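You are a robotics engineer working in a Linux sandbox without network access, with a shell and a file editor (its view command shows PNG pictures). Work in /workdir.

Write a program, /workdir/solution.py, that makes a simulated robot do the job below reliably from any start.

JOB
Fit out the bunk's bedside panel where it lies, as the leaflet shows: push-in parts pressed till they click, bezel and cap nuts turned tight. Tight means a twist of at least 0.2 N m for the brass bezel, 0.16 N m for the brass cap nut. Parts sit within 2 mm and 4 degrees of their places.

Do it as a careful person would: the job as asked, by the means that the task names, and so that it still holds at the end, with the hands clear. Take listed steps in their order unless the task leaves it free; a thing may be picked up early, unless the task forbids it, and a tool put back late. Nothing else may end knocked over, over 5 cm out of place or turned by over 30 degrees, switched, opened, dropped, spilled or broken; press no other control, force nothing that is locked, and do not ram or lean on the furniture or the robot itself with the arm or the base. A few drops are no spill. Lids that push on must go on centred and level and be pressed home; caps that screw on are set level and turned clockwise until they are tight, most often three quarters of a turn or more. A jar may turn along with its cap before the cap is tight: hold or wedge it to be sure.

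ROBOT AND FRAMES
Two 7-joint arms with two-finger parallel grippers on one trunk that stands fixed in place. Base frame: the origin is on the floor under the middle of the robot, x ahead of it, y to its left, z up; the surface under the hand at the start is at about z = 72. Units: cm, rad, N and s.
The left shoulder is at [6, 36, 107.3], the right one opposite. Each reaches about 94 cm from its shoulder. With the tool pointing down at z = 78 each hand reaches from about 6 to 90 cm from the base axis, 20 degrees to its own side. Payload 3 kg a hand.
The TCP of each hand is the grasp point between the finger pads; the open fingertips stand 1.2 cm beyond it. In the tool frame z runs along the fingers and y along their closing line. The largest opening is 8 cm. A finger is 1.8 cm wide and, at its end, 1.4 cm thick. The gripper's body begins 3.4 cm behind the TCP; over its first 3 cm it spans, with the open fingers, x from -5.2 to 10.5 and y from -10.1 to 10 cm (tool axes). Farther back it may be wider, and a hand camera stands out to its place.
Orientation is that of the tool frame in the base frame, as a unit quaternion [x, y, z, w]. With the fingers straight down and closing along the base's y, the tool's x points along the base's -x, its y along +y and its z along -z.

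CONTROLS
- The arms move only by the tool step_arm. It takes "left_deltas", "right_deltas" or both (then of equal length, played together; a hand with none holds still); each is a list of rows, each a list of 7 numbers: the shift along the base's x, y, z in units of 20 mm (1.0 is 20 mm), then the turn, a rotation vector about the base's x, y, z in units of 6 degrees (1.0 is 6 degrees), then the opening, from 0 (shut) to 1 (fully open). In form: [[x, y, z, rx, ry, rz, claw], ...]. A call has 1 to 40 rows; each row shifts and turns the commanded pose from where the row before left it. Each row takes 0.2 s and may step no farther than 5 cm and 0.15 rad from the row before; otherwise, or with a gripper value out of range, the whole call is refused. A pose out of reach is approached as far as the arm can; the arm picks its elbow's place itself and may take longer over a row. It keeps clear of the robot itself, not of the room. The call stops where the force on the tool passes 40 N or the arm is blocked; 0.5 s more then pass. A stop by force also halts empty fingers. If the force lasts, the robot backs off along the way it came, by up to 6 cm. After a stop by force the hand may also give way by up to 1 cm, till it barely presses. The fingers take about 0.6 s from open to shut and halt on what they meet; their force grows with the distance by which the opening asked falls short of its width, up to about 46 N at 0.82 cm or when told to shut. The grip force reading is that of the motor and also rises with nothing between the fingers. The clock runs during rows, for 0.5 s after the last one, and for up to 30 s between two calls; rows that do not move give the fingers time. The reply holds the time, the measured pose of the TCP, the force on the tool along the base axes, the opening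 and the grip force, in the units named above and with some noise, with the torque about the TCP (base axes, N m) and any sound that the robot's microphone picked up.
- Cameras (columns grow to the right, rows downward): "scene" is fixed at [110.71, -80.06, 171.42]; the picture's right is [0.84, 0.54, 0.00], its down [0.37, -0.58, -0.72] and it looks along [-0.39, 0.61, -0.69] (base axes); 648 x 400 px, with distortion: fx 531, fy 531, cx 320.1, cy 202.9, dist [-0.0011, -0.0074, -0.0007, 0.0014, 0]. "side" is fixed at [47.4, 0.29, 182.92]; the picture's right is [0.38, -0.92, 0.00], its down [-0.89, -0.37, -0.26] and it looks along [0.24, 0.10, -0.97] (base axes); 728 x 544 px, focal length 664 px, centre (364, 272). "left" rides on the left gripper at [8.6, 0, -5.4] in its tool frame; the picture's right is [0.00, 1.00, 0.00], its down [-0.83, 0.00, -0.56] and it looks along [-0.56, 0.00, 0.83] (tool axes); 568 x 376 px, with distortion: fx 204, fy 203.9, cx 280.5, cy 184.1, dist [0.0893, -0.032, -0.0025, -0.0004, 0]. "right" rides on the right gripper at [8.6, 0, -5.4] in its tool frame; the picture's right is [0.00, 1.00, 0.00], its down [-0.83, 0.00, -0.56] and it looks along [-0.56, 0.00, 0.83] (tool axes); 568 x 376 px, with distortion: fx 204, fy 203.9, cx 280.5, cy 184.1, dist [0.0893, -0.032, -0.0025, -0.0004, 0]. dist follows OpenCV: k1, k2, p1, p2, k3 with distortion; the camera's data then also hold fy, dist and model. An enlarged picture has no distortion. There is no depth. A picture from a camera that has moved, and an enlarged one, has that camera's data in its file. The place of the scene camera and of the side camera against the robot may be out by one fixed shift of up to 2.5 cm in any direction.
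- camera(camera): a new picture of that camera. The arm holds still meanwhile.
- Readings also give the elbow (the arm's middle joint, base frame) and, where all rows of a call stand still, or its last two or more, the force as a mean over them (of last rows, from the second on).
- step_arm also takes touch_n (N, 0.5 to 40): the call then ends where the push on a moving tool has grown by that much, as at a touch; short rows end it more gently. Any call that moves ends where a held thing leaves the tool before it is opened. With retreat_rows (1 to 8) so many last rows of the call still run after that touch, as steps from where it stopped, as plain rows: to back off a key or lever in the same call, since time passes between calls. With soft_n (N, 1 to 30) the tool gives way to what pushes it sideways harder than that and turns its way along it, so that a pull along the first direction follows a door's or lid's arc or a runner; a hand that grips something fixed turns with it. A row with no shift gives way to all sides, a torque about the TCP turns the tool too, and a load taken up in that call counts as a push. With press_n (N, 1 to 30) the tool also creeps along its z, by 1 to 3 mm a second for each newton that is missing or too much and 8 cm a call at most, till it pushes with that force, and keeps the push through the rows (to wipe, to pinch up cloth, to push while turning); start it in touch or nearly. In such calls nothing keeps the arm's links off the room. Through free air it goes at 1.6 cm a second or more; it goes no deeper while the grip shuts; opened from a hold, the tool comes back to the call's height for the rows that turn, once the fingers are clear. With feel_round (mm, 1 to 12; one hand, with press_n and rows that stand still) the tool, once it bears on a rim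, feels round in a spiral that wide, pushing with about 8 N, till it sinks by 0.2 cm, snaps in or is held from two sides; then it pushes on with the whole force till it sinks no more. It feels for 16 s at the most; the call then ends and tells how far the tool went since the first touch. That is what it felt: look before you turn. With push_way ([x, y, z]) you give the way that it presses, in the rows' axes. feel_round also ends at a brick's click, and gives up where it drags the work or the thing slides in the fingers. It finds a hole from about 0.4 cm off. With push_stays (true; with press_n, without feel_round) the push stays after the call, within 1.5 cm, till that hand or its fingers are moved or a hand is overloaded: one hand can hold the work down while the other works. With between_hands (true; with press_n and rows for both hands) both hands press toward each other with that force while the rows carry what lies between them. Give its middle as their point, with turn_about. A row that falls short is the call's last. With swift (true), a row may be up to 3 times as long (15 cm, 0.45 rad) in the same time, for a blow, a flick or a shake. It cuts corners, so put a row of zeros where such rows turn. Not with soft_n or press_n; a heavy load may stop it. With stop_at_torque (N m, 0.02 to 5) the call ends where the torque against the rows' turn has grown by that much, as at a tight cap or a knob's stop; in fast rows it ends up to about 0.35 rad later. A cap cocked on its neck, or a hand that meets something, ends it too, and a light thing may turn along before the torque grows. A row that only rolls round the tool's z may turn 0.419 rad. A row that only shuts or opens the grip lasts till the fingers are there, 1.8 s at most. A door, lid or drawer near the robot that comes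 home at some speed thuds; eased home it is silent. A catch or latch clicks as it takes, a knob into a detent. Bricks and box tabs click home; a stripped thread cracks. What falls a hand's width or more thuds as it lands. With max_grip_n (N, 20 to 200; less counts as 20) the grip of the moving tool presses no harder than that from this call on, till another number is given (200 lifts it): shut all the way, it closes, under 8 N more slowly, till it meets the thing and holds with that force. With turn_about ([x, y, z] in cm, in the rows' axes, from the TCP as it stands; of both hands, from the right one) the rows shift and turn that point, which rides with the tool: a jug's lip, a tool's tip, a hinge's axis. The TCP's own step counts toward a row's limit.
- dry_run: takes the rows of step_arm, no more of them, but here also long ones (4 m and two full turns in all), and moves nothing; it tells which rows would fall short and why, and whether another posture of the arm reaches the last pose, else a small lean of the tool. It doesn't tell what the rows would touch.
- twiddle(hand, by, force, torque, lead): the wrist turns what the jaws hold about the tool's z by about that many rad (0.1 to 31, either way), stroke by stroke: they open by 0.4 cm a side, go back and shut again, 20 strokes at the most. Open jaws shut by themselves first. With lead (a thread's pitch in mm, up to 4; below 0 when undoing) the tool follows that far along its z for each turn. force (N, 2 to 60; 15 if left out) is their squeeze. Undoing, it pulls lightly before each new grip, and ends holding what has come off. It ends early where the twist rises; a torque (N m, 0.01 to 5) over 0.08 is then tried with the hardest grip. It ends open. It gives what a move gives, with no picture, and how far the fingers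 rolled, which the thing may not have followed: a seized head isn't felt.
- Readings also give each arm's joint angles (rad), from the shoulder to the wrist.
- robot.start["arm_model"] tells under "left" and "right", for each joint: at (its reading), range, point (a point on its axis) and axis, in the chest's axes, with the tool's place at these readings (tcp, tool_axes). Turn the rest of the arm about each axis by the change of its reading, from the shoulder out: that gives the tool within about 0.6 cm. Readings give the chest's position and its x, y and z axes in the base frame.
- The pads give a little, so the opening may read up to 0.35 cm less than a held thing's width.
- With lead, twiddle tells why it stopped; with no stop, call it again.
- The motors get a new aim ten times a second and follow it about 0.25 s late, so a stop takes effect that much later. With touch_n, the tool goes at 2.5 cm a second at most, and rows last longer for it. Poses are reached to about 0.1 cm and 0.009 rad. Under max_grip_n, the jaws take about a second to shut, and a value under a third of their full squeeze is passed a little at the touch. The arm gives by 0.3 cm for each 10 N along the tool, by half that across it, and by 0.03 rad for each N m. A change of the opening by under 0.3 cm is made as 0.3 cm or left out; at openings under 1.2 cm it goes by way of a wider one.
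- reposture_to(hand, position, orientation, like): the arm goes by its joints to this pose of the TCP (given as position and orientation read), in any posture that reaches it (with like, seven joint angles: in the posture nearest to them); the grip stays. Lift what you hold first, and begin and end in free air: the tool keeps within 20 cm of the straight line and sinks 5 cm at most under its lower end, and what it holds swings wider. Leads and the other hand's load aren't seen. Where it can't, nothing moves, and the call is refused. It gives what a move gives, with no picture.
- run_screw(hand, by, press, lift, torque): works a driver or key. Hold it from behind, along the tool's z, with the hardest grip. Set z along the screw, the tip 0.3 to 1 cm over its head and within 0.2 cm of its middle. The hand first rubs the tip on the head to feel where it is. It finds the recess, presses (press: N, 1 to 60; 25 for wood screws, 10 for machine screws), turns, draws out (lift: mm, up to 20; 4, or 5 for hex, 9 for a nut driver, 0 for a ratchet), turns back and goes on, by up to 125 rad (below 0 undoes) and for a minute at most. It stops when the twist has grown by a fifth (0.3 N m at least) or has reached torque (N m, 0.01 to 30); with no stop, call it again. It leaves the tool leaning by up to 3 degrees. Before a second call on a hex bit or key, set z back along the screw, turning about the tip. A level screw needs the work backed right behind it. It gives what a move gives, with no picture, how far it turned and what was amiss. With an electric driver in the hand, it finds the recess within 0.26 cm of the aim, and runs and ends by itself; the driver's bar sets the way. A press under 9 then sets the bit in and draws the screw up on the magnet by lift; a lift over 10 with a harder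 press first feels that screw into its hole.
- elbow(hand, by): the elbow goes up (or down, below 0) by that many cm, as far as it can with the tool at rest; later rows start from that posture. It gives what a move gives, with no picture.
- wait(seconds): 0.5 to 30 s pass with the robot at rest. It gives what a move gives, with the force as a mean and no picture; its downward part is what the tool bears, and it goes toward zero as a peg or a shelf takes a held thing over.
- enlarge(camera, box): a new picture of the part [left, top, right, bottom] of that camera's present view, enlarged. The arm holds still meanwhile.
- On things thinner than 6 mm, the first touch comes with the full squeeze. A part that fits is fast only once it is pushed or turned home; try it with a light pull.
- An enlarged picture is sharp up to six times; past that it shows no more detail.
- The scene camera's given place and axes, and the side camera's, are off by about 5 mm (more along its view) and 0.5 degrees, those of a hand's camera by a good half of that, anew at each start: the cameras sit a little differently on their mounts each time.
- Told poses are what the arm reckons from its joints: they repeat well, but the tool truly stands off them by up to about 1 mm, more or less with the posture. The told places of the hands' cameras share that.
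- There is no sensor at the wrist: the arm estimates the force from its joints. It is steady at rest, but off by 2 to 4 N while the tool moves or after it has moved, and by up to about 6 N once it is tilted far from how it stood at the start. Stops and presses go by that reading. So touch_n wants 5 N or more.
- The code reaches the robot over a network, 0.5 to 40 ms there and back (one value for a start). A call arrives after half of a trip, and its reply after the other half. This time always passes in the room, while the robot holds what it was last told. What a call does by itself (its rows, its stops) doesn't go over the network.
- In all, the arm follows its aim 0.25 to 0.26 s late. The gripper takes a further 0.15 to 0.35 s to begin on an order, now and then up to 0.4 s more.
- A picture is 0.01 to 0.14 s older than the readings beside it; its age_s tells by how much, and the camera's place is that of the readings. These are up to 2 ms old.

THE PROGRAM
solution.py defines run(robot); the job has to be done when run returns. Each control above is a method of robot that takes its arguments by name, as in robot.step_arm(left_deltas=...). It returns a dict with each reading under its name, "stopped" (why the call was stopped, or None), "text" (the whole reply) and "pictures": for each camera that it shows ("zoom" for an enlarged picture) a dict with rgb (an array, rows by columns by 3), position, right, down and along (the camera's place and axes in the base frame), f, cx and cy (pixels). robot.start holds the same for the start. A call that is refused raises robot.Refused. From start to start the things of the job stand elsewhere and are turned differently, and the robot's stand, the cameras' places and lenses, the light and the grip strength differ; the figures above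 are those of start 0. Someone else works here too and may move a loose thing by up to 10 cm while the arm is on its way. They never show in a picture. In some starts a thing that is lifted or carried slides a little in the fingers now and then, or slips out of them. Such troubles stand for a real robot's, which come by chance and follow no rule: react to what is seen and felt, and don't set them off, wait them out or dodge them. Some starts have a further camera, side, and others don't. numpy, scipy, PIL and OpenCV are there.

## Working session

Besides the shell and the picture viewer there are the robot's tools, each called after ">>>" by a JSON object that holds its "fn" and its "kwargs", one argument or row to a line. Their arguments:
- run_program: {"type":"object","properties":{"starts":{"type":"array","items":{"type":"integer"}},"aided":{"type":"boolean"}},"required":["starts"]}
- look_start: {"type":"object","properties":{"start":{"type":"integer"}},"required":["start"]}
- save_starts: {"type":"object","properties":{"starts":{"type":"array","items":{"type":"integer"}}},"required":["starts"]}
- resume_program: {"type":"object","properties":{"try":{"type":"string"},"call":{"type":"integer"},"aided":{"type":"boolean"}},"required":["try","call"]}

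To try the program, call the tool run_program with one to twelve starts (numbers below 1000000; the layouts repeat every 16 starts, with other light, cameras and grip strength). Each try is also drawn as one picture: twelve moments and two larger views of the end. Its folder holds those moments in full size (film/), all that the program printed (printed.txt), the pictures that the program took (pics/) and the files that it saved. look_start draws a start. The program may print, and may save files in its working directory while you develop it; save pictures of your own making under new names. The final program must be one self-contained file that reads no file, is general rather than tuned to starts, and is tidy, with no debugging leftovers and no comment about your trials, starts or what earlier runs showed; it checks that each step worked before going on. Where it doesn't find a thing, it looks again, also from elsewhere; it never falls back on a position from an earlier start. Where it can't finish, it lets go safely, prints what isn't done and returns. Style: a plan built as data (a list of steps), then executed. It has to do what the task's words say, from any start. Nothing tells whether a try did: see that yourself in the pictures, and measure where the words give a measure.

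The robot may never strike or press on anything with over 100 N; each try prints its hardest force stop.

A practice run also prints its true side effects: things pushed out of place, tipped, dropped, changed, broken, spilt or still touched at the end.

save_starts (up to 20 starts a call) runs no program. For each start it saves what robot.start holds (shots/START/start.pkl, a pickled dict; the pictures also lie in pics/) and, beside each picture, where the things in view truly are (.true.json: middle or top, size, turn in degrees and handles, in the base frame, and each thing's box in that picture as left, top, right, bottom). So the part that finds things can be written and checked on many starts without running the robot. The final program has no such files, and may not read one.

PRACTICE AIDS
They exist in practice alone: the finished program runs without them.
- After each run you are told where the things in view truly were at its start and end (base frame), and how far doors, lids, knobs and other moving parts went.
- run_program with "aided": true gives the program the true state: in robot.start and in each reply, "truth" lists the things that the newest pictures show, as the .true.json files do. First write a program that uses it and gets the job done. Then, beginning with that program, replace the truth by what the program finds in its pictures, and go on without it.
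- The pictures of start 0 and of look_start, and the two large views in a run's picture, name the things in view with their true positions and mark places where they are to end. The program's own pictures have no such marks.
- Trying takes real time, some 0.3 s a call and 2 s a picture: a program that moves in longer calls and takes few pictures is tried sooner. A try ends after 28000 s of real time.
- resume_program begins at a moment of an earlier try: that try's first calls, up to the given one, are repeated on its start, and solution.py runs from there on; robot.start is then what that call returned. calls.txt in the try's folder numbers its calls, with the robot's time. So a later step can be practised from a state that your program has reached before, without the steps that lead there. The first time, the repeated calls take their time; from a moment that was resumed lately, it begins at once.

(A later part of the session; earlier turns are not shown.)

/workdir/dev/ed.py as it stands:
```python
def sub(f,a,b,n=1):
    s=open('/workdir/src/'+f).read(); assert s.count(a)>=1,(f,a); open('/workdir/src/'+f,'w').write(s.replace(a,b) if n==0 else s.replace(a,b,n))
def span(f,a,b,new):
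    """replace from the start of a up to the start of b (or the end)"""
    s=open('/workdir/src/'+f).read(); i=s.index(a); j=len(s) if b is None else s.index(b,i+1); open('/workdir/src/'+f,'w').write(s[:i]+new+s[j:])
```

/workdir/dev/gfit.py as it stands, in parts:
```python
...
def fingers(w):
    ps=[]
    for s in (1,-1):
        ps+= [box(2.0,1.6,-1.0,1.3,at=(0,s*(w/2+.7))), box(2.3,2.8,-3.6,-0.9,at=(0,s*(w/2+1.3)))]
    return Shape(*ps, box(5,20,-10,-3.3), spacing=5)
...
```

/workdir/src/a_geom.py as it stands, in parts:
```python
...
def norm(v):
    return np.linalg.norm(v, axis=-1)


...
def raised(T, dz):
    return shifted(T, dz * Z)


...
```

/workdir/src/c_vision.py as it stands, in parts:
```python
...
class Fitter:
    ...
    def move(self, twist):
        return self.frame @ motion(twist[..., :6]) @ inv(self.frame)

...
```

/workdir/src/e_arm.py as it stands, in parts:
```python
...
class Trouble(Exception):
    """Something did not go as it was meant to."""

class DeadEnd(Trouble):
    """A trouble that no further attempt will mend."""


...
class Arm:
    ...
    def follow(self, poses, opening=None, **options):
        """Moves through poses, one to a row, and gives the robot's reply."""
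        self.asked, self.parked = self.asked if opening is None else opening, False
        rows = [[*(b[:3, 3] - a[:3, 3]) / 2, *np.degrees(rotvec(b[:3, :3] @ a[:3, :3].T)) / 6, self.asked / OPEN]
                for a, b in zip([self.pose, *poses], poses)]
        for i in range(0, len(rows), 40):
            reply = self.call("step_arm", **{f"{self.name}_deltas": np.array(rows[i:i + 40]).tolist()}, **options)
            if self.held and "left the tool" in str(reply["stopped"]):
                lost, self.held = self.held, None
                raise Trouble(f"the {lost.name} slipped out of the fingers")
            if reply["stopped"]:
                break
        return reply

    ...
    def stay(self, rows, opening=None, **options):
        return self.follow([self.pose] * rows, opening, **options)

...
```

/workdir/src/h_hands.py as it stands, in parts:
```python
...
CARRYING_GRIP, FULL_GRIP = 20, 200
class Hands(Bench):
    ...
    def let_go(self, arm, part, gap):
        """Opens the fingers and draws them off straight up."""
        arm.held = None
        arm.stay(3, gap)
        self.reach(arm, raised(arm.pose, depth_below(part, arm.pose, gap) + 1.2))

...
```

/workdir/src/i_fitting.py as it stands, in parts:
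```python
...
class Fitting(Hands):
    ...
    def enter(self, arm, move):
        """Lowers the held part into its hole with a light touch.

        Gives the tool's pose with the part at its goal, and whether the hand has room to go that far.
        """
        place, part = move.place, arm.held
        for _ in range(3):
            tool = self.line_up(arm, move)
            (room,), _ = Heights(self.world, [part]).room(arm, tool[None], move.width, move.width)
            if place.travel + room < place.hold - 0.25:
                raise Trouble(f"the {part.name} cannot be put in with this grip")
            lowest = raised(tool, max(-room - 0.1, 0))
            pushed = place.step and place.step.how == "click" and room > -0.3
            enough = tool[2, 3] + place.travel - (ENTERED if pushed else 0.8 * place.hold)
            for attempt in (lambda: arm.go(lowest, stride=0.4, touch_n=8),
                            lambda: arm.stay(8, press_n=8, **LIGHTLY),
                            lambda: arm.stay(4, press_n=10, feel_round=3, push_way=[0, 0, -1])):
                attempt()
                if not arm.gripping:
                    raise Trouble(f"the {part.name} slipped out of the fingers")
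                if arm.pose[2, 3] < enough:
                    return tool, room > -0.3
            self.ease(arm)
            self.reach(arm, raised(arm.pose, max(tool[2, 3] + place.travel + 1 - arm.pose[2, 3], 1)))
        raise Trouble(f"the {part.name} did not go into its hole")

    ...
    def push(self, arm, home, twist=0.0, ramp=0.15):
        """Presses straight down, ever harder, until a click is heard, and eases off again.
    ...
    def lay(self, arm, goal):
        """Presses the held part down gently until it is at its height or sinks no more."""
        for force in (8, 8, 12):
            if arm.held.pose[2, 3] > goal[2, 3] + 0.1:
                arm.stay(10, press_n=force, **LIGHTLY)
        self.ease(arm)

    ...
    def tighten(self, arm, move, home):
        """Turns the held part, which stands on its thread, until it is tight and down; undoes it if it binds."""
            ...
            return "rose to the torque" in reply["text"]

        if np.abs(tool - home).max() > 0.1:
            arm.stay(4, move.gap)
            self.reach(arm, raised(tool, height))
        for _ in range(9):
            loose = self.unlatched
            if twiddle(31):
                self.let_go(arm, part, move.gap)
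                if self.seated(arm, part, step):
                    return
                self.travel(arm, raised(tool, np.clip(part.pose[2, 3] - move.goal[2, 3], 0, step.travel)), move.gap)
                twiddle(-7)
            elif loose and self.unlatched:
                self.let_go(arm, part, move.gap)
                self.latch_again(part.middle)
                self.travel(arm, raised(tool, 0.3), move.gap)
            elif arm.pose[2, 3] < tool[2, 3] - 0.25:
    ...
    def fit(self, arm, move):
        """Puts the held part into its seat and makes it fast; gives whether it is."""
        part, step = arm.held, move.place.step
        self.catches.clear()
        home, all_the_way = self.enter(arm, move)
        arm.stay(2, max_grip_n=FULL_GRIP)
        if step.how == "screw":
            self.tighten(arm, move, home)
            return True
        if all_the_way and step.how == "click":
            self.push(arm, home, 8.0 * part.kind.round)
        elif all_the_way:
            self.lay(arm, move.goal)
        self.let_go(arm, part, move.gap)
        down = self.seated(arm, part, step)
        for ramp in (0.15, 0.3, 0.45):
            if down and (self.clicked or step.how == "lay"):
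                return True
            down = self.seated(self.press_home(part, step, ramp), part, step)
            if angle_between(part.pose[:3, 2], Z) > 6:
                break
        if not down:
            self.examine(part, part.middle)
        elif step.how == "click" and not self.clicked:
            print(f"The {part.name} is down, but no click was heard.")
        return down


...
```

```bash
cd /workdir/dev && python - <<'E'
from ed import *
sub('e_arm.py','''class DeadEnd(Trouble):''','''class Slip(Trouble):
    """The held part has left the fingers."""


class DeadEnd(Trouble):''')
sub('e_arm.py','''                raise Trouble(f"the {lost.name} slipped out of the fingers")''','''                raise Slip(f"the {lost.name} slipped out of the fingers")''')
sub('i_fitting.py','''                    raise Trouble(f"the {part.name} slipped out of the fingers")''','''                    raise Slip(f"the {part.name} slipped out of the fingers")''')
span('i_fitting.py',"        home, all_the_way = self.enter(arm, move)","        self.let_go(arm, part, move.gap)\n        down = self.seated",'''        try:
            home, all_the_way = self.enter(arm, move)
            arm.stay(2, max_grip_n=FULL_GRIP)
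            if step.how == "screw":
                self.tighten(arm, move, home)
                return True
            if all_the_way and step.how == "click":
                self.push(arm, home, 8.0 * part.kind.round)
            elif all_the_way:
                self.lay(arm, move.goal)
        except Slip:
            if step.how == "screw" or norm((part.pose - move.goal)[:3, 3]) > step.travel + 0.7:
                raise
            part.pose = raised(move.goal, 0.3)  # it was over its hole, and has most likely dropped in
''')
E
sed -n '/def fit(self/,/^        down = /p' ../src/i_fitting.py; sed -n '/def recover/,/def complete/p' ../src/i_fitting.py; cat r_chaos.py | sed -n 4,13p
```

```text
    def fit(self, arm, move):
        """Puts the held part into its seat and makes it fast; gives whether it is."""
        part, step = arm.held, move.place.step
        self.catches.clear()
        try:
            home, all_the_way = self.enter(arm, move)
            arm.stay(2, max_grip_n=FULL_GRIP)
            if step.how == "screw":
                self.tighten(arm, move, home)
                return True
            if all_the_way and step.how == "click":
                self.push(arm, home, 8.0 * part.kind.round)
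            elif all_the_way:
                self.lay(arm, move.goal)
        except Slip:
            if step.how == "screw" or norm((part.pose - move.goal)[:3, 3]) > step.travel + 0.7:
                raise
            part.pose = raised(move.goal, 0.3)  # it was over its hole, and has most likely dropped in
        self.let_go(arm, part, move.gap)
        down = self.seated(arm, part, step)
    def recover(self, move):
        """Gets the hand free after a trouble: puts down what it still holds, or else looks for the part anew."""
        arm = move.arm
        arm.stay(10)  # fingers that have lost their part take that long to shut
        if arm.held and arm.gripping:
            self.reach(arm, raised(arm.pose, 2))
            with suppress(Trouble):
                self.check_grip(arm, arm.zoom(apply(arm.held.pose, arm.held.shape.corners), 0.9))
            self.put_down(arm, Planner(self.world, self.arms, move.part, PLAN[0]).somewhere(move))
        else:
            arm.held = None
            arm.stay(3, max(arm.asked, move.gap))
            self.look_again(arm, move.part)

    def complete(self, steps):
def _dropping(self, poses, opening=None, **o):
    b = DEV['bench']
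    if not (self.held and len(poses) >= 6 and not o and CH['left'] > 0 and CH['rng'].random() < 0.7): return _follow(self, poses, opening, **o)
    H = Heights(b.world, [self.held]); P = apply(np.array(poses) @ self.grip, self.held.shape.hull)
    rough = np.ptp(P[..., 2] - H.over(H.exact, P), axis=1) > 0.5
    w = 0.12 + rough; k = CH['rng'].choice(len(poses), p=w / w.sum())
    CH['left'] -= 1; name = self.held.name
    _follow(self, poses[:k + 1] + [poses[k]], None); _follow(self, [self.pose] * 2, min(self.opening + 1.5, 8)); r = _follow(self, [self.pose] * 5, 0.0)
    log('DROPPED', name, 'at', self.held.middle); truth(b, name)
    return dict(r, stopped='the held thing left the tool')
```

```bash
cd /workdir && wc -l src/*.py && cat dev/build.sh && cat dev/r_chaos.py && cat dev/r_all.py && ls runs | tail -12
```

```text
   272 src/a_geom.py
   148 src/b_parts.py
    41 src/b_plan.py
   260 src/c_vision.py
   347 src/d_world.py
   182 src/e_arm.py
   378 src/f_planner.py
   201 src/g_bench.py
   172 src/h_hands.py
   314 src/i_fitting.py
  2315 total
#!/bin/bash
# dev build: sources + hooks + a runner
cd /workdir; if [ "$1" == final ]; then cat src/*.py > solution.py; else cat src/*.py dev/hooks.py "$@" > solution.py; fi; python -m py_compile solution.py && rm -rf __pycache__; wc -l solution.py
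# practice only: lets go of parts in mid-carry, to exercise the recovery
_follow = Arm.follow
CH = dict(rng=None, left=0, steps=range(7, 18), per_step=1)
def _dropping(self, poses, opening=None, **o):
    b = DEV['bench']
    if not (self.held and len(poses) >= 6 and not o and CH['left'] > 0 and CH['rng'].random() < 0.7): return _follow(self, poses, opening, **o)
    H = Heights(b.world, [self.held]); P = apply(np.array(poses) @ self.grip, self.held.shape.hull)
    rough = np.ptp(P[..., 2] - H.over(H.exact, P), axis=1) > 0.5
    w = 0.12 + rough; k = CH['rng'].choice(len(poses), p=w / w.sum())
    CH['left'] -= 1; name = self.held.name
    _follow(self, poses[:k + 1] + [poses[k]], None); _follow(self, [self.pose] * 2, min(self.opening + 1.5, 8)); r = _follow(self, [self.pose] * 5, 0.0)
    log('DROPPED', name, 'at', self.held.middle); truth(b, name)
    return dict(r, stopped='the held thing left the tool')
Arm.follow = _dropping
def run(robot):
    b = Assembly(robot); CH['rng'] = np.random.default_rng(int(abs(robot.start['left_position'][0] * 1000 + robot.start['right_position'][1] * 77)))
    try:
        b.survey()
        for n in range(max(CH['steps']) + 1):
            CH['left'] = CH['per_step'] * (n in CH['steps']); b.complete(PLAN[n:])
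    except (Trouble, robot.Refused) as t: print('Stopped at', n, PLAN[n].part, t)
    else: print('done')
_run = run
def run(robot):
    try: _run(robot)
    except Exception: print(_tb.format_exc()[-900:])
    L = open('log.txt').read().split('\n')
    _print(f"calls {DEV['calls']} pics {DEV['n']} cpu {_time.process_time():.0f}", {k: sum(k in l for l in L) for k in ('MOVE', 'TROUBLE', 'SEARCH', 'LOCATE', 'SLID', 'PRESS', 'heard: pop', 'at 40 N')})
031_start3
031_start31
031_start9
032_start17
033_start25
033_start33
033_start35
033_start47
033_start52
033_start54
033_start56
033_start59
```

```bash
cd /workdir && cat src/e_arm.py
```

```text
# ----------------------------------------------------------------- the arms

DOWN = np.diag([-1.0, 1.0, -1.0])
UPPER_ARM, FOREARM, FOREARM_BEND, WRIST_OFFSET, HAND_LENGTH = 32.66, 39.28, 0.212, 8.8, 20.7
ROLL_MIDDLE, ROLL_RANGE = -0.785, 2.862
OPEN = 8.0


class Trouble(Exception):
    """Something did not go as it was meant to."""


class Slip(Trouble):
    """The held part has left the fingers."""


class DeadEnd(Trouble):
    """A trouble that no further attempt will mend."""


def pointing(p, yaw, tilt=0.0):
    """A pose with the fingers down; a tilt above zero lowers the camera's side."""
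    return pose(p, turn(Z, yaw) @ turn(Y, -tilt) @ DOWN)


def lean_of(tools):
    return angle_between(tools[..., :3, 2], -Z)


def swing_and_yaw(tool):
    """An orientation as a yaw that is followed by a swing, given as a rotation vector."""
    swing = unit(np.cross(-Z, tool[:3, 2])) * np.radians(lean_of(tool))
    return swing, heading(-Rotation.from_rotvec(-swing).apply(tool[:3, 0]))


def dot(a, b):
    return (a * b).sum(-1, keepdims=True)


@dataclass
class Posture:
    """The arm with its elbow up."""
    slack: np.ndarray   # what is left of its reach
    twist: np.ndarray   # joint 5
    bend: np.ndarray    # joint 6
    roll: np.ndarray    # joint 7, from the middle of its range
    housing: np.ndarray  # points along the axis of joint 6

    @property
    def cost(self):
        room = ROLL_RANGE - abs(self.roll)
        possible = (self.slack > 0.08) & (self.slack < 45) & (room > 0.25) & (self.bend > 0.15) & (abs(self.twist) < 1.9)
        strain = (0.6 / np.maximum(self.slack + 0.1, 0.1) + np.clip(1 - room / 0.7, 0, 1)
                  + 3 * np.clip(0.5 - self.bend, 0, 1) + 2 * np.clip(abs(self.twist) - 1.3, 0, 1))
        return np.where(possible, strain, np.inf)


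class Arm:
    def __init__(self, robot, readings, catches, name):
        self.robot, self.readings, self.catches, self.name = robot, readings, catches, name
        self.side = 1 if name == "left" else -1
        self.shoulder = np.add(readings["chest position"], (6, 36 * self.side, 0))
        self.lens = robot.start["pictures"][name]
        self.told_offset = self.pose[:3, 3] - (camera_pose(self.lens) @ inv(MOUNT))[:3, 3]
        self.mount, self.table_rgb = MOUNT.copy(), None
        self.asked, self.parked, self.strayed = OPEN, False, False
        self.held, self.grip = None, None  # the part in the hand, and its pose in the tool's frame

    def call(self, control, **arguments):
        try:
            reply = getattr(self.robot, control)(**arguments)
        except self.robot.Refused as refusal:
            raise Trouble(f"the robot refused: {refusal}") from refusal
        self.readings.update(reply)
        heard = " ".join(re.findall(r"^heard:.*", reply["text"], re.MULTILINE))
        self.catches += [sound != "pop" for sound in re.findall("snap|click|pop", heard)]
        if self.held:
            self.held.pose = self.pose @ self.grip
        return reply

    def read(self, name):
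        return np.array(self.readings[f"{self.name}_{name}"], float)

    @property
    def pose(self):
        return pose(self.read("position"), Rotation.from_quat(self.read("orientation")).as_matrix())

    @property
    def joints(self):
        return self.read("joint angles")

    @property
    def opening(self):
        return float(self.read("gripper_width"))

    @property
    def gripping(self):
        return self.opening > 0.25

    def posture(self, tools):
        x, z = tools[..., :3, 0], tools[..., :3, 2]
        flange = tools[..., :3, 3] - HAND_LENGTH * z - self.shoulder
        forearm = offset = unit(flange * [1, 1, 0])
        for _ in range(7):
            before, offset = offset, unit(forearm - dot(forearm, z) * z)
            wrist = flange - WRIST_OFFSET * offset
            reach, out = norm(wrist)[..., None], unit(wrist * [1, 1, 0])
            cosine = (FOREARM ** 2 + reach ** 2 - UPPER_ARM ** 2) / (2 * FOREARM * reach)
            slope = np.arcsin(wrist[..., 2:] / reach) - np.arccos(np.clip(cosine, -1, 1)) - FOREARM_BEND
            forearm = np.cos(slope) * out + np.sin(slope) * Z
        level = np.cross(Z, out)
        twist = np.arctan2(dot(z, level), dot(z, np.cross(level, forearm)))
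        roll = -self.side * np.arctan2(dot(x, np.cross(offset, z)), -dot(x, offset))
        roll = np.radians(wrapped(np.degrees(roll - ROLL_MIDDLE)))
        housing = np.stack([self.shoulder + wrist + side * np.cross(offset, z) for side in (-7, 0, 7)], -2)
        bend = np.arctan2(dot(forearm, offset), dot(forearm, z)) * (dot(offset, before) > 0.99)
        return Posture(UPPER_ARM + FOREARM - reach[..., 0], twist[..., 0], bend[..., 0], roll[..., 0], housing)

    def way(self, start, goal, stride=3.5):
        """Poses that lead from one pose to another, with the yaw going the way that the wrist allows."""
        (swing0, yaw0), (swing1, yaw1) = swing_and_yaw(start), swing_and_yaw(goal)
        ends = np.array([start, goal])
        bearings, rolls = heading(ends[:, :3, 3] - self.shoulder), np.degrees(self.posture(ends).roll)
        foreseen = bearings[1] - bearings[0] + self.side * (rolls[1] - rolls[0])
        spin = foreseen + wrapped(yaw1 - yaw0 - foreseen)
        shift, angle = goal[:3, 3] - start[:3, 3], norm(swing1 - swing0) + np.radians(abs(spin))
        rows = int(np.ceil(max(norm(shift) / stride, angle / 0.14, 1)))
        return [pose(start[:3, 3] + t * shift, Rotation.from_rotvec(swing0 + t * (swing1 - swing0)).as_matrix()
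                     @ turn(Z, yaw0 + t * spin) @ DOWN) for t in np.arange(1, rows + 1) / rows]

    def follow(self, poses, opening=None, **options):
        """Moves through poses, one to a row, and gives the robot's reply."""
        self.asked, self.parked = self.asked if opening is None else opening, False
        rows = [[*(b[:3, 3] - a[:3, 3]) / 2, *np.degrees(rotvec(b[:3, :3] @ a[:3, :3].T)) / 6, self.asked / OPEN]
                for a, b in zip([self.pose, *poses], poses)]
        for i in range(0, len(rows), 40):
            reply = self.call("step_arm", **{f"{self.name}_deltas": np.array(rows[i:i + 40]).tolist()}, **options)
            if self.held and "left the tool" in str(reply["stopped"]):
                lost, self.held = self.held, None
                raise Slip(f"the {lost.name} slipped out of the fingers")
            if reply["stopped"]:
                break
        return reply

    def go(self, goal, opening=None, stride=2.0, rest=1, **options):
        """Moves in a straight line."""
        return self.follow(self.way(self.pose, goal, stride) + [goal] * rest, opening, **options)

    def stay(self, rows, opening=None, **options):
        return self.follow([self.pose] * rows, opening, **options)

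    def lookout(self, x, y, z, yaw, tilt):
        return pointing((x, y * self.side, z), yaw * self.side, tilt)

    def lookouts(self, spot, z, ways):
        """Poses over a spot, or as near to it as the arm reaches with ease."""
        out = (spot - self.shoulder) * [1, 1, 0]
        x, y, _ = self.shoulder + unit(out) * min(norm(out), 72)
        return [pointing((x, y, z + higher), heading(out) + self.side * yaw, tilt) for yaw, tilt, higher in ways]

    def picture(self, box):
        box = [int(round(edge)) for edge in box]
        return View(self.call("enlarge", camera=self.name, box=box)["pictures"]["zoom"], self)

    def wide(self):
        return self.picture([0, 0, *self.lens["rgb"].shape[1::-1]])

    def zoom(self, points, margin=0.5):
        """An enlarged picture that holds the points and so many centimetres around them."""
        lens, size = self.lens, np.array(self.lens["rgb"].shape[1::-1])
        P = apply(inv(self.pose @ self.mount), points)
        depth = np.maximum(P[:, 2:], 1.0)
        flat = np.clip(P[:, :2] / depth, -1.3, 1.3)
        r2, (k1, k2) = np.minimum(dot(flat, flat), 2.5), lens["dist"][:2]
        uv = flat * (1 + k1 * r2 + k2 * r2 ** 2) * lens["f"] + [lens["cx"], lens["cy"]]
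        reach = margin * lens["f"] / depth
        low, high = np.clip((uv - reach).min(0), 0, size), np.clip((uv + reach).max(0), 0, size)
        half = size / 2 * np.clip(((high - low) / size).max(), 1 / 6, 1)
        middle = np.clip((low + high) / 2, half, size - half)
        return self.picture([*middle - half, *middle + half])
```

```bash
cd /workdir && cat src/i_fitting.py
```

```text
# ------------------------------------------------------------------ fitting

LIGHTLY, FIRMLY = ({"push_way": [0, 0, -1], "soft_n": soft} for soft in (3, 6))
ENTERED = 0.33  # from this depth on, a part is past the lead-in of its hole


class Fitting(Hands):
    """Puts parts into their seats and makes them fast."""

    @property
    def clicked(self):
        return self.catches[-1:] == [True]

    @property
    def unlatched(self):
        return self.catches[-1:] == [False]

    def enter(self, arm, move):
        """Lowers the held part into its hole with a light touch.

        Gives the tool's pose with the part at its goal, and whether the hand has room to go that far.
        """
        place, part = move.place, arm.held
        for _ in range(3):
            tool = self.line_up(arm, move)
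            (room,), _ = Heights(self.world, [part]).room(arm, tool[None], move.width, move.width)
            if place.travel + room < place.hold - 0.25:
                raise Trouble(f"the {part.name} cannot be put in with this grip")
            lowest = raised(tool, max(-room - 0.1, 0))
            pushed = place.step and place.step.how == "click" and room > -0.3
            enough = tool[2, 3] + place.travel - (ENTERED if pushed else 0.8 * place.hold)
            for attempt in (lambda: arm.go(lowest, stride=0.4, touch_n=8),
                            lambda: arm.stay(8, press_n=8, **LIGHTLY),
                            lambda: arm.stay(4, press_n=10, feel_round=3, push_way=[0, 0, -1])):
                attempt()
                if not arm.gripping:
                    raise Slip(f"the {part.name} slipped out of the fingers")
                if arm.pose[2, 3] < enough:
                    return tool, room > -0.3
            self.ease(arm)
            self.reach(arm, raised(arm.pose, max(tool[2, 3] + place.travel + 1 - arm.pose[2, 3], 1)))
        raise Trouble(f"the {part.name} did not go into its hole")

    @staticmethod
    def ease(arm):
        """Takes the push off, so that the arm does not spring when it lets go."""
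        arm.stay(6, press_n=3, **LIGHTLY)

    def push(self, arm, home, twist=0.0, ramp=0.15):
        """Presses straight down, ever harder, until a click is heard, and eases off again.

        The arm yields sideways under the load, which wedges a tall part, so it works round the line through home.
        """
        def rock(force, radius):
            p, R = np.r_[home[:2, 3], arm.pose[2, 3]], home[:3, :3]
            circle = [pose(p + turn(Z, a) @ (radius, 0, 0), turn(Z, twist * np.sin(np.radians(a))) @ R)
                      for a in range(0, 720, 45)]
            arm.follow(arm.way(arm.pose, pose(p, R)) + [pose(p, R)] * 2 + circle + [pose(p, R)] * 2, press_n=force, **FIRMLY)

        for attempt in (lambda: arm.stay(9, press_n=20, **FIRMLY), lambda: rock(25, 0.1), lambda: rock(30, 0.25),
                        lambda: arm.go(raised(arm.pose, -3 * ramp), stride=ramp, rest=3)):
            if not self.clicked:
                attempt()
        self.ease(arm)

    def lay(self, arm, goal):
        """Presses the held part down gently until it is at its height or sinks no more."""
        for force in (8, 8, 12):
            if arm.held.pose[2, 3] > goal[2, 3] + 0.1:
                arm.stay(10, press_n=force, **LIGHTLY)
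        self.ease(arm)

    def pressing(self, part, step):
        """The cost, the arm and the pose in which fingertips best press on a part in its seat."""
        height, opening = step.press
        top, options = apply(self.world.panel.pose @ step.seat, (0, 0, height)), []
        heights = Heights(self.world, [part])
        for arm, yaw, tilt in itertools.product(self.arms, range(0, 360, 30 if part.kind.round else 180), (0, 12, -12)):
            tool = pointing(top + 1.2 * Z, heading(part.pose[:3, 0]) + yaw, tilt)
            (room,), (crowding,) = heights.room(arm, tool[None], opening, opening)
            cost = arm.posture(tool).cost + crowding + 0.2 * abs(tilt) + 20 * max(-room, 0) + 0.5 * arm.parked
            options.append((cost, arm, tool))
        return min(options, key=lambda option: option[0])

    def press_home(self, part, step, ramp=0.15):
        """Presses a part that stands in its hole with the fingertips; gives the arm that did it."""
        _, arm, tool = self.pressing(part, step)
        above = raised(tool, max(apply(part.pose, (0, 0, step.press[0]))[2] + 2.2 - tool[2, 3], 1.0))
        self.travel(arm, above, step.press[1])
        arm.go(raised(tool, -0.1), stride=0.4, touch_n=8)
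        if step.how == "click" or self.unlatched:
            self.push(arm, tool, ramp=ramp)
        else:
            arm.stay(10, press_n=12, **FIRMLY)
            self.ease(arm)
        self.reach(arm, raised(tool, 4))
        return arm

    def latch_again(self, spot):
        """Presses on the fitted parts near a spot until the catch that was heard to let go has taken again."""
        near = [(part, part.step) for part in self.world.parts
                if part.fitted and part.step.press and norm(part.middle - spot) < 7]
        for cost, part, step in sorted(((self.pressing(*pair)[0], *pair) for pair in near), key=lambda row: row[0]):
            if self.unlatched and cost < 12:
                self.press_home(part, step)

    def tighten(self, arm, move, home):
        """Turns the held part, which stands on its thread, until it is tight and down; undoes it if it binds."""
        part, step = arm.held, move.place.step
        height, tool = arm.pose[2, 3] - home[2, 3], home @ arm.grip @ move.grasp
        arm.held, part.pose = None, move.goal

        def twiddle(by):
            reply = arm.call("twiddle", hand=arm.name, by=by, force=20, torque=1.5 * step.torque,
                             lead=step.pitch * np.sign(by))
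            arm.asked = move.gap
            return "rose to the torque" in reply["text"]

        if np.abs(tool - home).max() > 0.1:
            arm.stay(4, move.gap)
            self.reach(arm, raised(tool, height))
        for _ in range(9):
            loose = self.unlatched
            if twiddle(31):
                self.let_go(arm, part, move.gap)
                if self.seated(arm, part, step):
                    return
                self.travel(arm, raised(tool, np.clip(part.pose[2, 3] - move.goal[2, 3], 0, step.travel)), move.gap)
                twiddle(-7)
            elif loose and self.unlatched:
                self.let_go(arm, part, move.gap)
                self.latch_again(part.middle)
                self.travel(arm, raised(tool, 0.3), move.gap)
            elif arm.pose[2, 3] < tool[2, 3] - 0.25:
                arm.stay(4, move.gap)
                self.reach(arm, raised(arm.pose, tool[2, 3] - arm.pose[2, 3]))
        self.let_go(arm, part, move.gap)
        raise DeadEnd(f"the {part.name} does not screw down tight")

    def seated(self, arm, part, step):
        """Looks at a part that was let go at its seat, and corrects its pose; gives whether it is down."""
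        world = self.world
        self.reach(arm, Heights(world).clear_above(arm, arm.pose, 2))
        arm.stay(2, OPEN)
        if part.shape.radius > 8:  # the height of a long part shows only from the side
            arm = self.nearest_arm(part.middle)
            self.travel(arm, Heights(world).clear_above(arm, pointing(part.middle + [3, 0, 6], 0, 12), 0), OPEN)
        seat = min(Place(world.panel.pose @ step.seat, step=step).poses(part.kind), key=lambda T: norm(T - part.pose).sum())
        view = arm.zoom(np.vstack([apply(T, part.shape.corners) for T in (seat, part.pose)]), 1.5)
        correction = self.check_place(view, world.panel, seat[:3, 3], 0.1)
        others = [body.at(correction @ body.pose) for body in world.bodies([part])]
        down, loose = (Fitter([view], [part.at(correction @ T)], others, pose(T[:3, 3]), twist_spread(*sigma)).best()
                       for T, sigma in ((seat, ((0.05, 0.05, 0.15), (1, 1, 0.5))), (part.pose, ((0.15, 0.15, 0.5), 3))))
        part.pose = inv(correction) @ loose.move @ correction @ part.pose
        agree = norm(apply(part.pose, part.shape.corners) - apply(seat, part.shape.corners)).max() < 0.3
        if down.quality > 0.4 and down.twist[2] < 0.25 and (agree or down.evidence > loose.evidence - 0.1 * down.length):
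            part.pose = seat
            return True
        if loose.quality < 0.35:
            raise Trouble(f"the {part.name} is not in its seat")
        return False

    def fit(self, arm, move):
        """Puts the held part into its seat and makes it fast; gives whether it is."""
        part, step = arm.held, move.place.step
        self.catches.clear()
        try:
            home, all_the_way = self.enter(arm, move)
            arm.stay(2, max_grip_n=FULL_GRIP)
            if step.how == "screw":
                self.tighten(arm, move, home)
                return True
            if all_the_way and step.how == "click":
                self.push(arm, home, 8.0 * part.kind.round)
            elif all_the_way:
                self.lay(arm, move.goal)
        except Slip:
            if step.how == "screw" or norm((part.pose - move.goal)[:3, 3]) > step.travel + 0.7:
                raise
            part.pose = raised(move.goal, 0.3)  # it was over its hole, and has most likely dropped in
        self.let_go(arm, part, move.gap)
        down = self.seated(arm, part, step)
        for ramp in (0.15, 0.3, 0.45):
            if down and (self.clicked or step.how == "lay"):
                return True
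            down = self.seated(self.press_home(part, step, ramp), part, step)
            if angle_between(part.pose[:3, 2], Z) > 6:
                break
        if not down:
            self.examine(part, part.middle)
        elif step.how == "click" and not self.clicked:
            print(f"The {part.name} is down, but no click was heard.")
        return down


class Assembly(Fitting):
    """Works through the plan, and starts a step afresh where it goes wrong."""

    def coming(self, steps):
        """The parts of some steps as they will sit."""
        return [Body(step.part, KINDS[step.part].shape, "", self.world.panel.pose @ step.seat) for step in steps]

    def aside(self, part, steps):
        """A move that takes the part of a later step to a place where it can wait."""
        n = [step.part for step in steps].index(part.name)
        return Planner(self.world, self.arms, part, steps[n], self.coming(steps[:n])).plan(aside=True)

    def make_room(self, steps):
        """A move that frees the part of a later step where the first step would shut it in."""
        world, coming = self.world, self.coming(steps[:1])
        for part in world.loose():
            if part.pose is not None and part.name != steps[0].part and apart(part, coming[0]) < 13:
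                if np.isinf(Planner(world, self.arms, part, steps[0], coming).grip_cost()):
                    if move := self.aside(part, steps) or Planner(world, self.arms, part, steps[0]).drag():
                        return move
        return None

    def unblock(self, part, steps):
        """A move that takes away a loose part which bars the way to another."""
        near = [other for other in self.world.loose() if other is not part and other.pose is not None]
        for other in sorted(near, key=lambda other: apart(part, other))[:3]:
            if Planner(self.world, self.arms, part, steps[0], gone=[other]).plan():
                return self.aside(other, steps)
        return None

    def next_move(self, steps):
        """The move to make for the first of these steps."""
        parts = self.find(self.world.loose(steps[0].part))
        planners = [Planner(self.world, self.arms, part, steps[0]) for part in parts]
        for way in (Planner.plan, lambda planner: self.unblock(planner.part, steps), Planner.drag):
            if move := cheapest(map(way, planners)):
                return move
        for planner in planners:
            planner.part.forget()
        raise Trouble(f"there is no way to grip the {steps[0].part}")

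    def carry(self, move):
        """Makes one move; gives whether its part is home after it."""
        arm, part = move.arm, move.part
        if not move.width:
            self.drag(move)
        elif not self.pick(move):
            return False
        elif move.place.step:
            part.step = move.place.step if self.fit(arm, move) else None
        elif move.place.host:
            self.enter(arm, move)
            self.lay(arm, move.goal)
            self.let_go(arm, part, move.gap)
            part.pose = move.goal
        else:
            self.put_down(arm, move)
        return part.fitted

    def recover(self, move):
        """Gets the hand free after a trouble: puts down what it still holds, or else looks for the part anew."""
        arm = move.arm
        arm.stay(10)  # fingers that have lost their part take that long to shut
        if arm.held and arm.gripping:
            self.reach(arm, raised(arm.pose, 2))
            with suppress(Trouble):
                self.check_grip(arm, arm.zoom(apply(arm.held.pose, arm.held.shape.corners), 0.9))
            self.put_down(arm, Planner(self.world, self.arms, move.part, PLAN[0]).somewhere(move))
        else:
            arm.held = None
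            arm.stay(3, max(arm.asked, move.gap))
            self.look_again(arm, move.part)

    def complete(self, steps):
        """Does the first of these steps."""
        trouble, misfits = None, 0
        for _ in range(16):
            try:
                if self.unfinished:
                    self.recover(self.unfinished)
                self.unfinished = None
                move = self.unfinished = self.make_room(steps) or self.next_move(steps)
                home, self.unfinished = self.carry(move), None
                if home:
                    return self.latch_again(move.part.middle)
                misfits += bool(move.place.step)
                if misfits > 3:
                    raise DeadEnd(f"the {move.part.name} does not go home")
            except Trouble as latest:
                if isinstance(latest, DeadEnd) or str(latest) == str(trouble) and not self.unfinished:
                    raise
                trouble = latest
        raise trouble or Trouble(f"the {steps[0].part} does not get to its seat")

    def stand_back(self):
        """Puts down what is still held and takes both hands away."""
        for _ in range(3):
            with suppress(Trouble):
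                if self.unfinished and self.unfinished.arm.held:
                    self.recover(self.unfinished)
        for arm in self.busy_first:
            with suppress(Trouble):
                self.park(arm)


def run(robot):
    assembly, todo = Assembly(robot), list(PLAN)
    try:
        assembly.survey()
        while todo:
            assembly.complete(todo)
            del todo[0]
    except Trouble as trouble:
        print(f"Stopped, because {trouble}. Not fitted: {', '.join(step.part for step in todo)}.")
    else:
        print("The panel is fitted out.")
    assembly.stand_back()
```

```bash
cd /workdir && cat src/h_hands.py src/b_plan.py
```

```text
# ---------------------------------------------------- taking up and carrying

CARRYING_GRIP, FULL_GRIP = 20, 200


class Hands(Bench):
    """Takes parts up, brings them over their places and lets them go."""

    def sight(self, arm, part, shift, degrees, least):
        """Corrects the pose of a lying part from close by, and makes sure that it lies the way it was thought to."""
        view = arm.zoom(apply(part.pose, part.shape.corners), 2 * shift + 0.4)
        others = self.world.bodies([part])
        fit = settle_lying([view], part, others, shift, degrees)
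        if fit.length < 150:
            return True
        part.pose = fit.move @ part.pose
        if fit.quality < (0.3 if part.examined else least) or Scan(view, self.world, [part]).shows(part) is False:
            raise Trouble(f"the {part.name} is not where it was")
        if part.kind.mistakes:
            poses = part.pose @ part.kind.mistakes
            fits = [settle_lying([view], part.at(T), others, 0.06, 0.5) for T in poses]
            part.doubts += np.array([other.evidence - fit.evidence for other in fits]) / view.scale(part.middle)
            if part.doubts.max() > 1.0:
                likelier = part.doubts.argmax()
                part.pose, part.doubts = fits[likelier].move @ poses[likelier], 0.0
                return False
        return True

    def approach(self, move):
        """Brings the hand close over a part; gives the tool's pose to go to, or None if the part lies another way."""
        arm, part = move.arm, move.part
        self.travel(arm, Heights(self.world).clear_above(arm, part.pose @ move.grasp, 7), OPEN)
        if not self.sight(arm, part, 0.25, 3.0, 0.55):
            return None
        tool = part.pose @ move.grasp
        above = min(depth_below(part, tool, move.gap), 4.5)
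        self.reach(arm, raised(tool, arm.pose[2, 3] - tool[2, 3]), move.gap)
        self.reach(arm, raised(tool, above + 0.7))
        if not self.sight(arm, part, 0.08, 1.0, 0.35):
            return None
        tool = part.pose @ move.grasp
        self.reach(arm, raised(tool, above + 0.3))
        return tool

    def drag(self, move):
        """Pulls a part along under the shut fingertips, and looks where it has got to."""
        arm, part = move.arm, move.part
        if (tool := self.approach(move)) is not None:
            arm.go(raised(tool, -0.2), stride=0.3, touch_n=7)
            arm.stay(5, press_n=7, push_way=[0, 0, -1])
            arm.go(shifted(arm.pose, (move.goal - part.pose)[:3, 3] * [1, 1, 0]), stride=0.3, press_n=7, push_way=[0, 0, -1])
            part.pose = move.goal
            self.look_again(arm, part)

    def look_again(self, arm, part):
        """Draws the empty hand up from a part whose pose is in doubt, and looks for it."""
        self.reach(arm, Heights(self.world).clear_above(arm, arm.pose, 8))
        arm.stay(2, OPEN)
        part.forget()
        self.take_stock(arm.wide())
        self.find([part])
        if not part.examined:
            self.examine(part, part.middle)

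    def pick(self, move):
        """Takes a part up; gives False if it turns out to lie another way."""
        arm, part = move.arm, move.part
        if (tool := self.approach(move)) is None:
            return False
        part.failures.append(tool)
        arm.go(tool, stride=0.8, touch_n=10)
        if norm(arm.pose[:3, 3] - tool[:3, 3]) > 0.15:
            arm.go(tool, touch_n=10)
        off = apply(inv(tool), arm.pose[:3, 3])
        if norm(off) > 0.3:
            raise Trouble(f"the fingers met something beside the {part.name}")
        arm.stay(4, 0.0, max_grip_n=CARRYING_GRIP)
        if not -0.5 < arm.opening - move.width < 0.3:
            raise Trouble(f"the {part.name} was not gripped")
        arm.held, arm.grip, part.former = part, shifted(inv(move.grasp), off * [-1, 0, -1]), part.pose
        if move.place.host and norm((move.goal - part.pose)[:2, 3]) < 1:
            self.draw_out(arm, move)
        self.reach(arm, raised(arm.pose, 2.5))
        part.failures.pop()
        part.examined = False
        return True

    def draw_out(self, arm, move):
        """Takes the held part out of its hole again, with too light a pull to lift the panel."""
        part, free = arm.held, raised(arm.pose, move.place.travel)
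        if all(arm.go(free, stride=0.3, touch_n=7)["stopped"] for _ in range(2)):
            self.let_go(arm, part, move.gap)
            raise DeadEnd(f"the {part.name} is stuck")

    def check_grip(self, arm, view):
        """Corrects the pose of the held part in the hand, in which it may have slid or swivelled."""
        part, others, pads = arm.held, self.world.bodies([arm.held]), arm.pose @ pose(0.5 * Z)

        def fitted(view, sigma, slide=np.eye(4)):
            first = pads @ slide @ inv(pads)
            fit = Fitter([view], [part.at(first @ part.pose)], others, pads, twist_spread(*sigma)).best()
            return replace(fit, move=fit.move @ first)

        def likelier(usual, *unusual):
            """The usual fit, unless another one is clearly better and clearly different."""
            other = max(unusual, key=lambda fit: fit.evidence)
            change = inv(pads) @ other.move @ pads
            differs = norm(change[:3, 3]) > 0.04 * part.shape.radius or norm(rotvec(change[:3, :3])) > 0.045
            return other if differs and other.evidence > usual.evidence + 0.15 * usual.length else usual

        firm, loose = ((0.08, 0.04, 0.06), (0.4, 0.6, 0.4)), ((0.3, 0.04, 0.3), (0.5, 7, 0.5))
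        fit = likelier(fitted(view, firm), fitted(view, loose))
        if fit.quality < 0.55:
            view = arm.zoom(apply(part.pose, part.shape.corners), SLIDE)
            fit = likelier(fitted(view, firm), *[fitted(view, loose, pose(z * Z, turn(Y, swivel)))
                                                 for z in (0, 0.8, 1.6) for swivel in (0, -15, 15, -30, 30)])
        if fit.quality < 0.3:
            raise Trouble(f"the {part.name} does not sit in the fingers as it should")
        part.pose = fit.move @ part.pose
        arm.grip = inv(arm.pose) @ part.pose

    def check_place(self, view, host, spot, doubt, since=np.eye(4)):
        """The motion that takes a host, with the parts fitted to it, to where a view shows it near a spot."""
        world = self.world
        hosts = [host] + [part for part in world.parts if part.fitted and host is world.panel]
        sigma = twist_spread((doubt, doubt, 0.01), (0.02, 0.02, 0.3))
        seen = [body.at(since @ body.pose) for body in hosts]
        return Fitter([view], seen, world.bodies(hosts), pose(spot), sigma).best().move @ since

    def line_up(self, arm, move):
        """Brings the held part just over its hole, by pictures that show both; gives the tool's pose for its goal."""
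        part, place, correction = arm.held, move.place, np.eye(4)
        self.travel(arm, raised(move.goal, place.travel + SLIDE) @ inv(arm.grip))
        for height, doubt in ((0.6, 0.15), (0.3, 0.06)):
            corners = [apply(T, part.shape.corners) for T in (part.pose, raised(move.goal, place.travel - 1))]
            view = arm.zoom(np.vstack(corners), 0.7)
            self.check_grip(arm, view)
            correction = self.check_place(view, place.host, move.goal[:3, 3], doubt, correction)
            self.reach(arm, raised(correction @ move.goal, place.travel + height) @ inv(arm.grip))
        return correction @ move.goal @ inv(arm.grip)

    def let_go(self, arm, part, gap):
        """Opens the fingers and draws them off straight up."""
        arm.held = None
        arm.stay(3, gap)
        self.reach(arm, raised(arm.pose, depth_below(part, arm.pose, gap) + 1.2))

    def put_down(self, arm, move):
        """Sets the held part on a level surface."""
        part = arm.held
        self.travel(arm, raised(move.goal, SLIDE) @ inv(arm.grip))
        if not move.rough:
            self.check_grip(arm, arm.zoom(apply(part.pose, part.shape.corners), 0.9))
        tool = move.goal @ inv(arm.grip)
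        (room,), _ = Heights(self.world, [part]).room(arm, tool[None], move.width, move.gap)
        if not move.rough and (room < -0.4 or np.isinf(arm.posture(tool).cost)):
            raise Trouble(f"the {part.name} cannot be put down there with this grip")
        self.reach(arm, raised(tool, SLIDE))
        for _ in range(2):
            if arm.pose[2, 3] > tool[2, 3] + 0.15:
                arm.go(raised(tool, -0.2), stride=0.4, touch_n=7)
        part.pose = shifted(move.goal, (part.middle - apply(move.goal, part.shape.middle)) * [1, 1, 0])
        arm.go(raised(arm.pose, 0.15))
        arm.grip = inv(arm.pose) @ part.pose
        self.let_go(arm, part, move.gap)


def depth_below(part, tool, gap):
    """How far the fingertips reach down past the top of a part."""
    return max(apply(part.pose, part.shape.hull)[:, 2].max() - finger_points(tool[None], 0, gap)[0, :, 2].min(), 0)


# ----------------------------------------------------------------- the plan

@dataclass
class Step:
    """One part to fit. Poses and points are in the panel's frame, whose origin is the middle of its top."""
    part: str
    seat: np.ndarray    # the part's pose when it is home
    travel: float       # how far it goes from first entering until it is home
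    how: str = "click"  # "click", "lay" or "screw"
    hold: float = 0.0   # how far it has to be in before it may be let go
    press: tuple = None  # its height where fingertips can press it home, and their opening for that
    torque: float = 0.0
    pitch: float = 0.0  # mm


def seat(at, z, dx=0.0, dy=0.0):
    return placed(at[0] + dx, at[1] + dy, z, -90)


PLAN = [
    Step("mounting frame", seat(SWITCH_AT, -2.65), 2.65, hold=1.2, press=(3.4, 2.4)),
    Step("light can", seat(LAMP_AT, -2.4), 2.4, hold=1.2, press=(3.8, 3.0)),
    Step("rocker insert", seat(SWITCH_AT, -1.25, dy=3.02), 2.0, hold=1.0, press=(2.9, 0)),
    Step("charging insert", seat(SWITCH_AT, -1.25, dy=0.21), 2.0, hold=1.0, press=(2.9, 0)),
    Step("dimmer insert", seat(SWITCH_AT, -1.25, dy=-2.9), 2.0, hold=1.0, press=(2.9, 1.25)),
    Step("lamp module", seat(LAMP_AT, -0.4), 1.8, hold=1.0, press=(2.8, 0)),
    Step("switch cover", seat(SWITCH_AT, 0.0), 0.9, hold=0.5, press=(1.17, 2.9)),
    Step("opal lens", seat(LAMP_AT, 1.6), 0.8, "lay", hold=0.4, press=(1.3, 0)),
    Step("dimmer knob", seat(SWITCH_AT, 1.7, dy=-2.9), 0.95, hold=0.5, press=(1.57, 0)),
    Step("brass bezel", seat(LAMP_AT, 0.3), 2.4, "screw", hold=2.1, torque=0.2, pitch=2.0),
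    Step("left ledge bracket", seat(MORTISES_AT[0], 0.0), 1.4, hold=0.9, press=(5, 0)),
    Step("right ledge bracket", seat(MORTISES_AT[1], 0.0), 1.4, hold=0.9, press=(5, 0)),
    Step("ledge board", seat((-8.75, 5.0), 0.0), 5.0, "lay", hold=3.0, press=(5, 0)),
    Step("book bar", seat((-4.75, 5.0), 5.0), 2.0, "lay", hold=1.2, press=(1.0, 0)),
    Step("brass cap nut", seat(MORTISES_AT[0], 6.0, dx=2.0), 1.0, "screw", hold=0.27, torque=0.16, pitch=1.0),
    Step("brass cap nut", seat(MORTISES_AT[1], 6.0, dx=2.0), 1.0, "screw", hold=0.27, torque=0.16, pitch=1.0),
    Step("peg", seat(PEG_HOLES_AT[0], -1.4), 1.4, hold=0.8, press=(6.6, 0)),
    Step("peg", seat(PEG_HOLES_AT[1], -1.4), 1.4, hold=0.8, press=(6.6, 0)),
]
```

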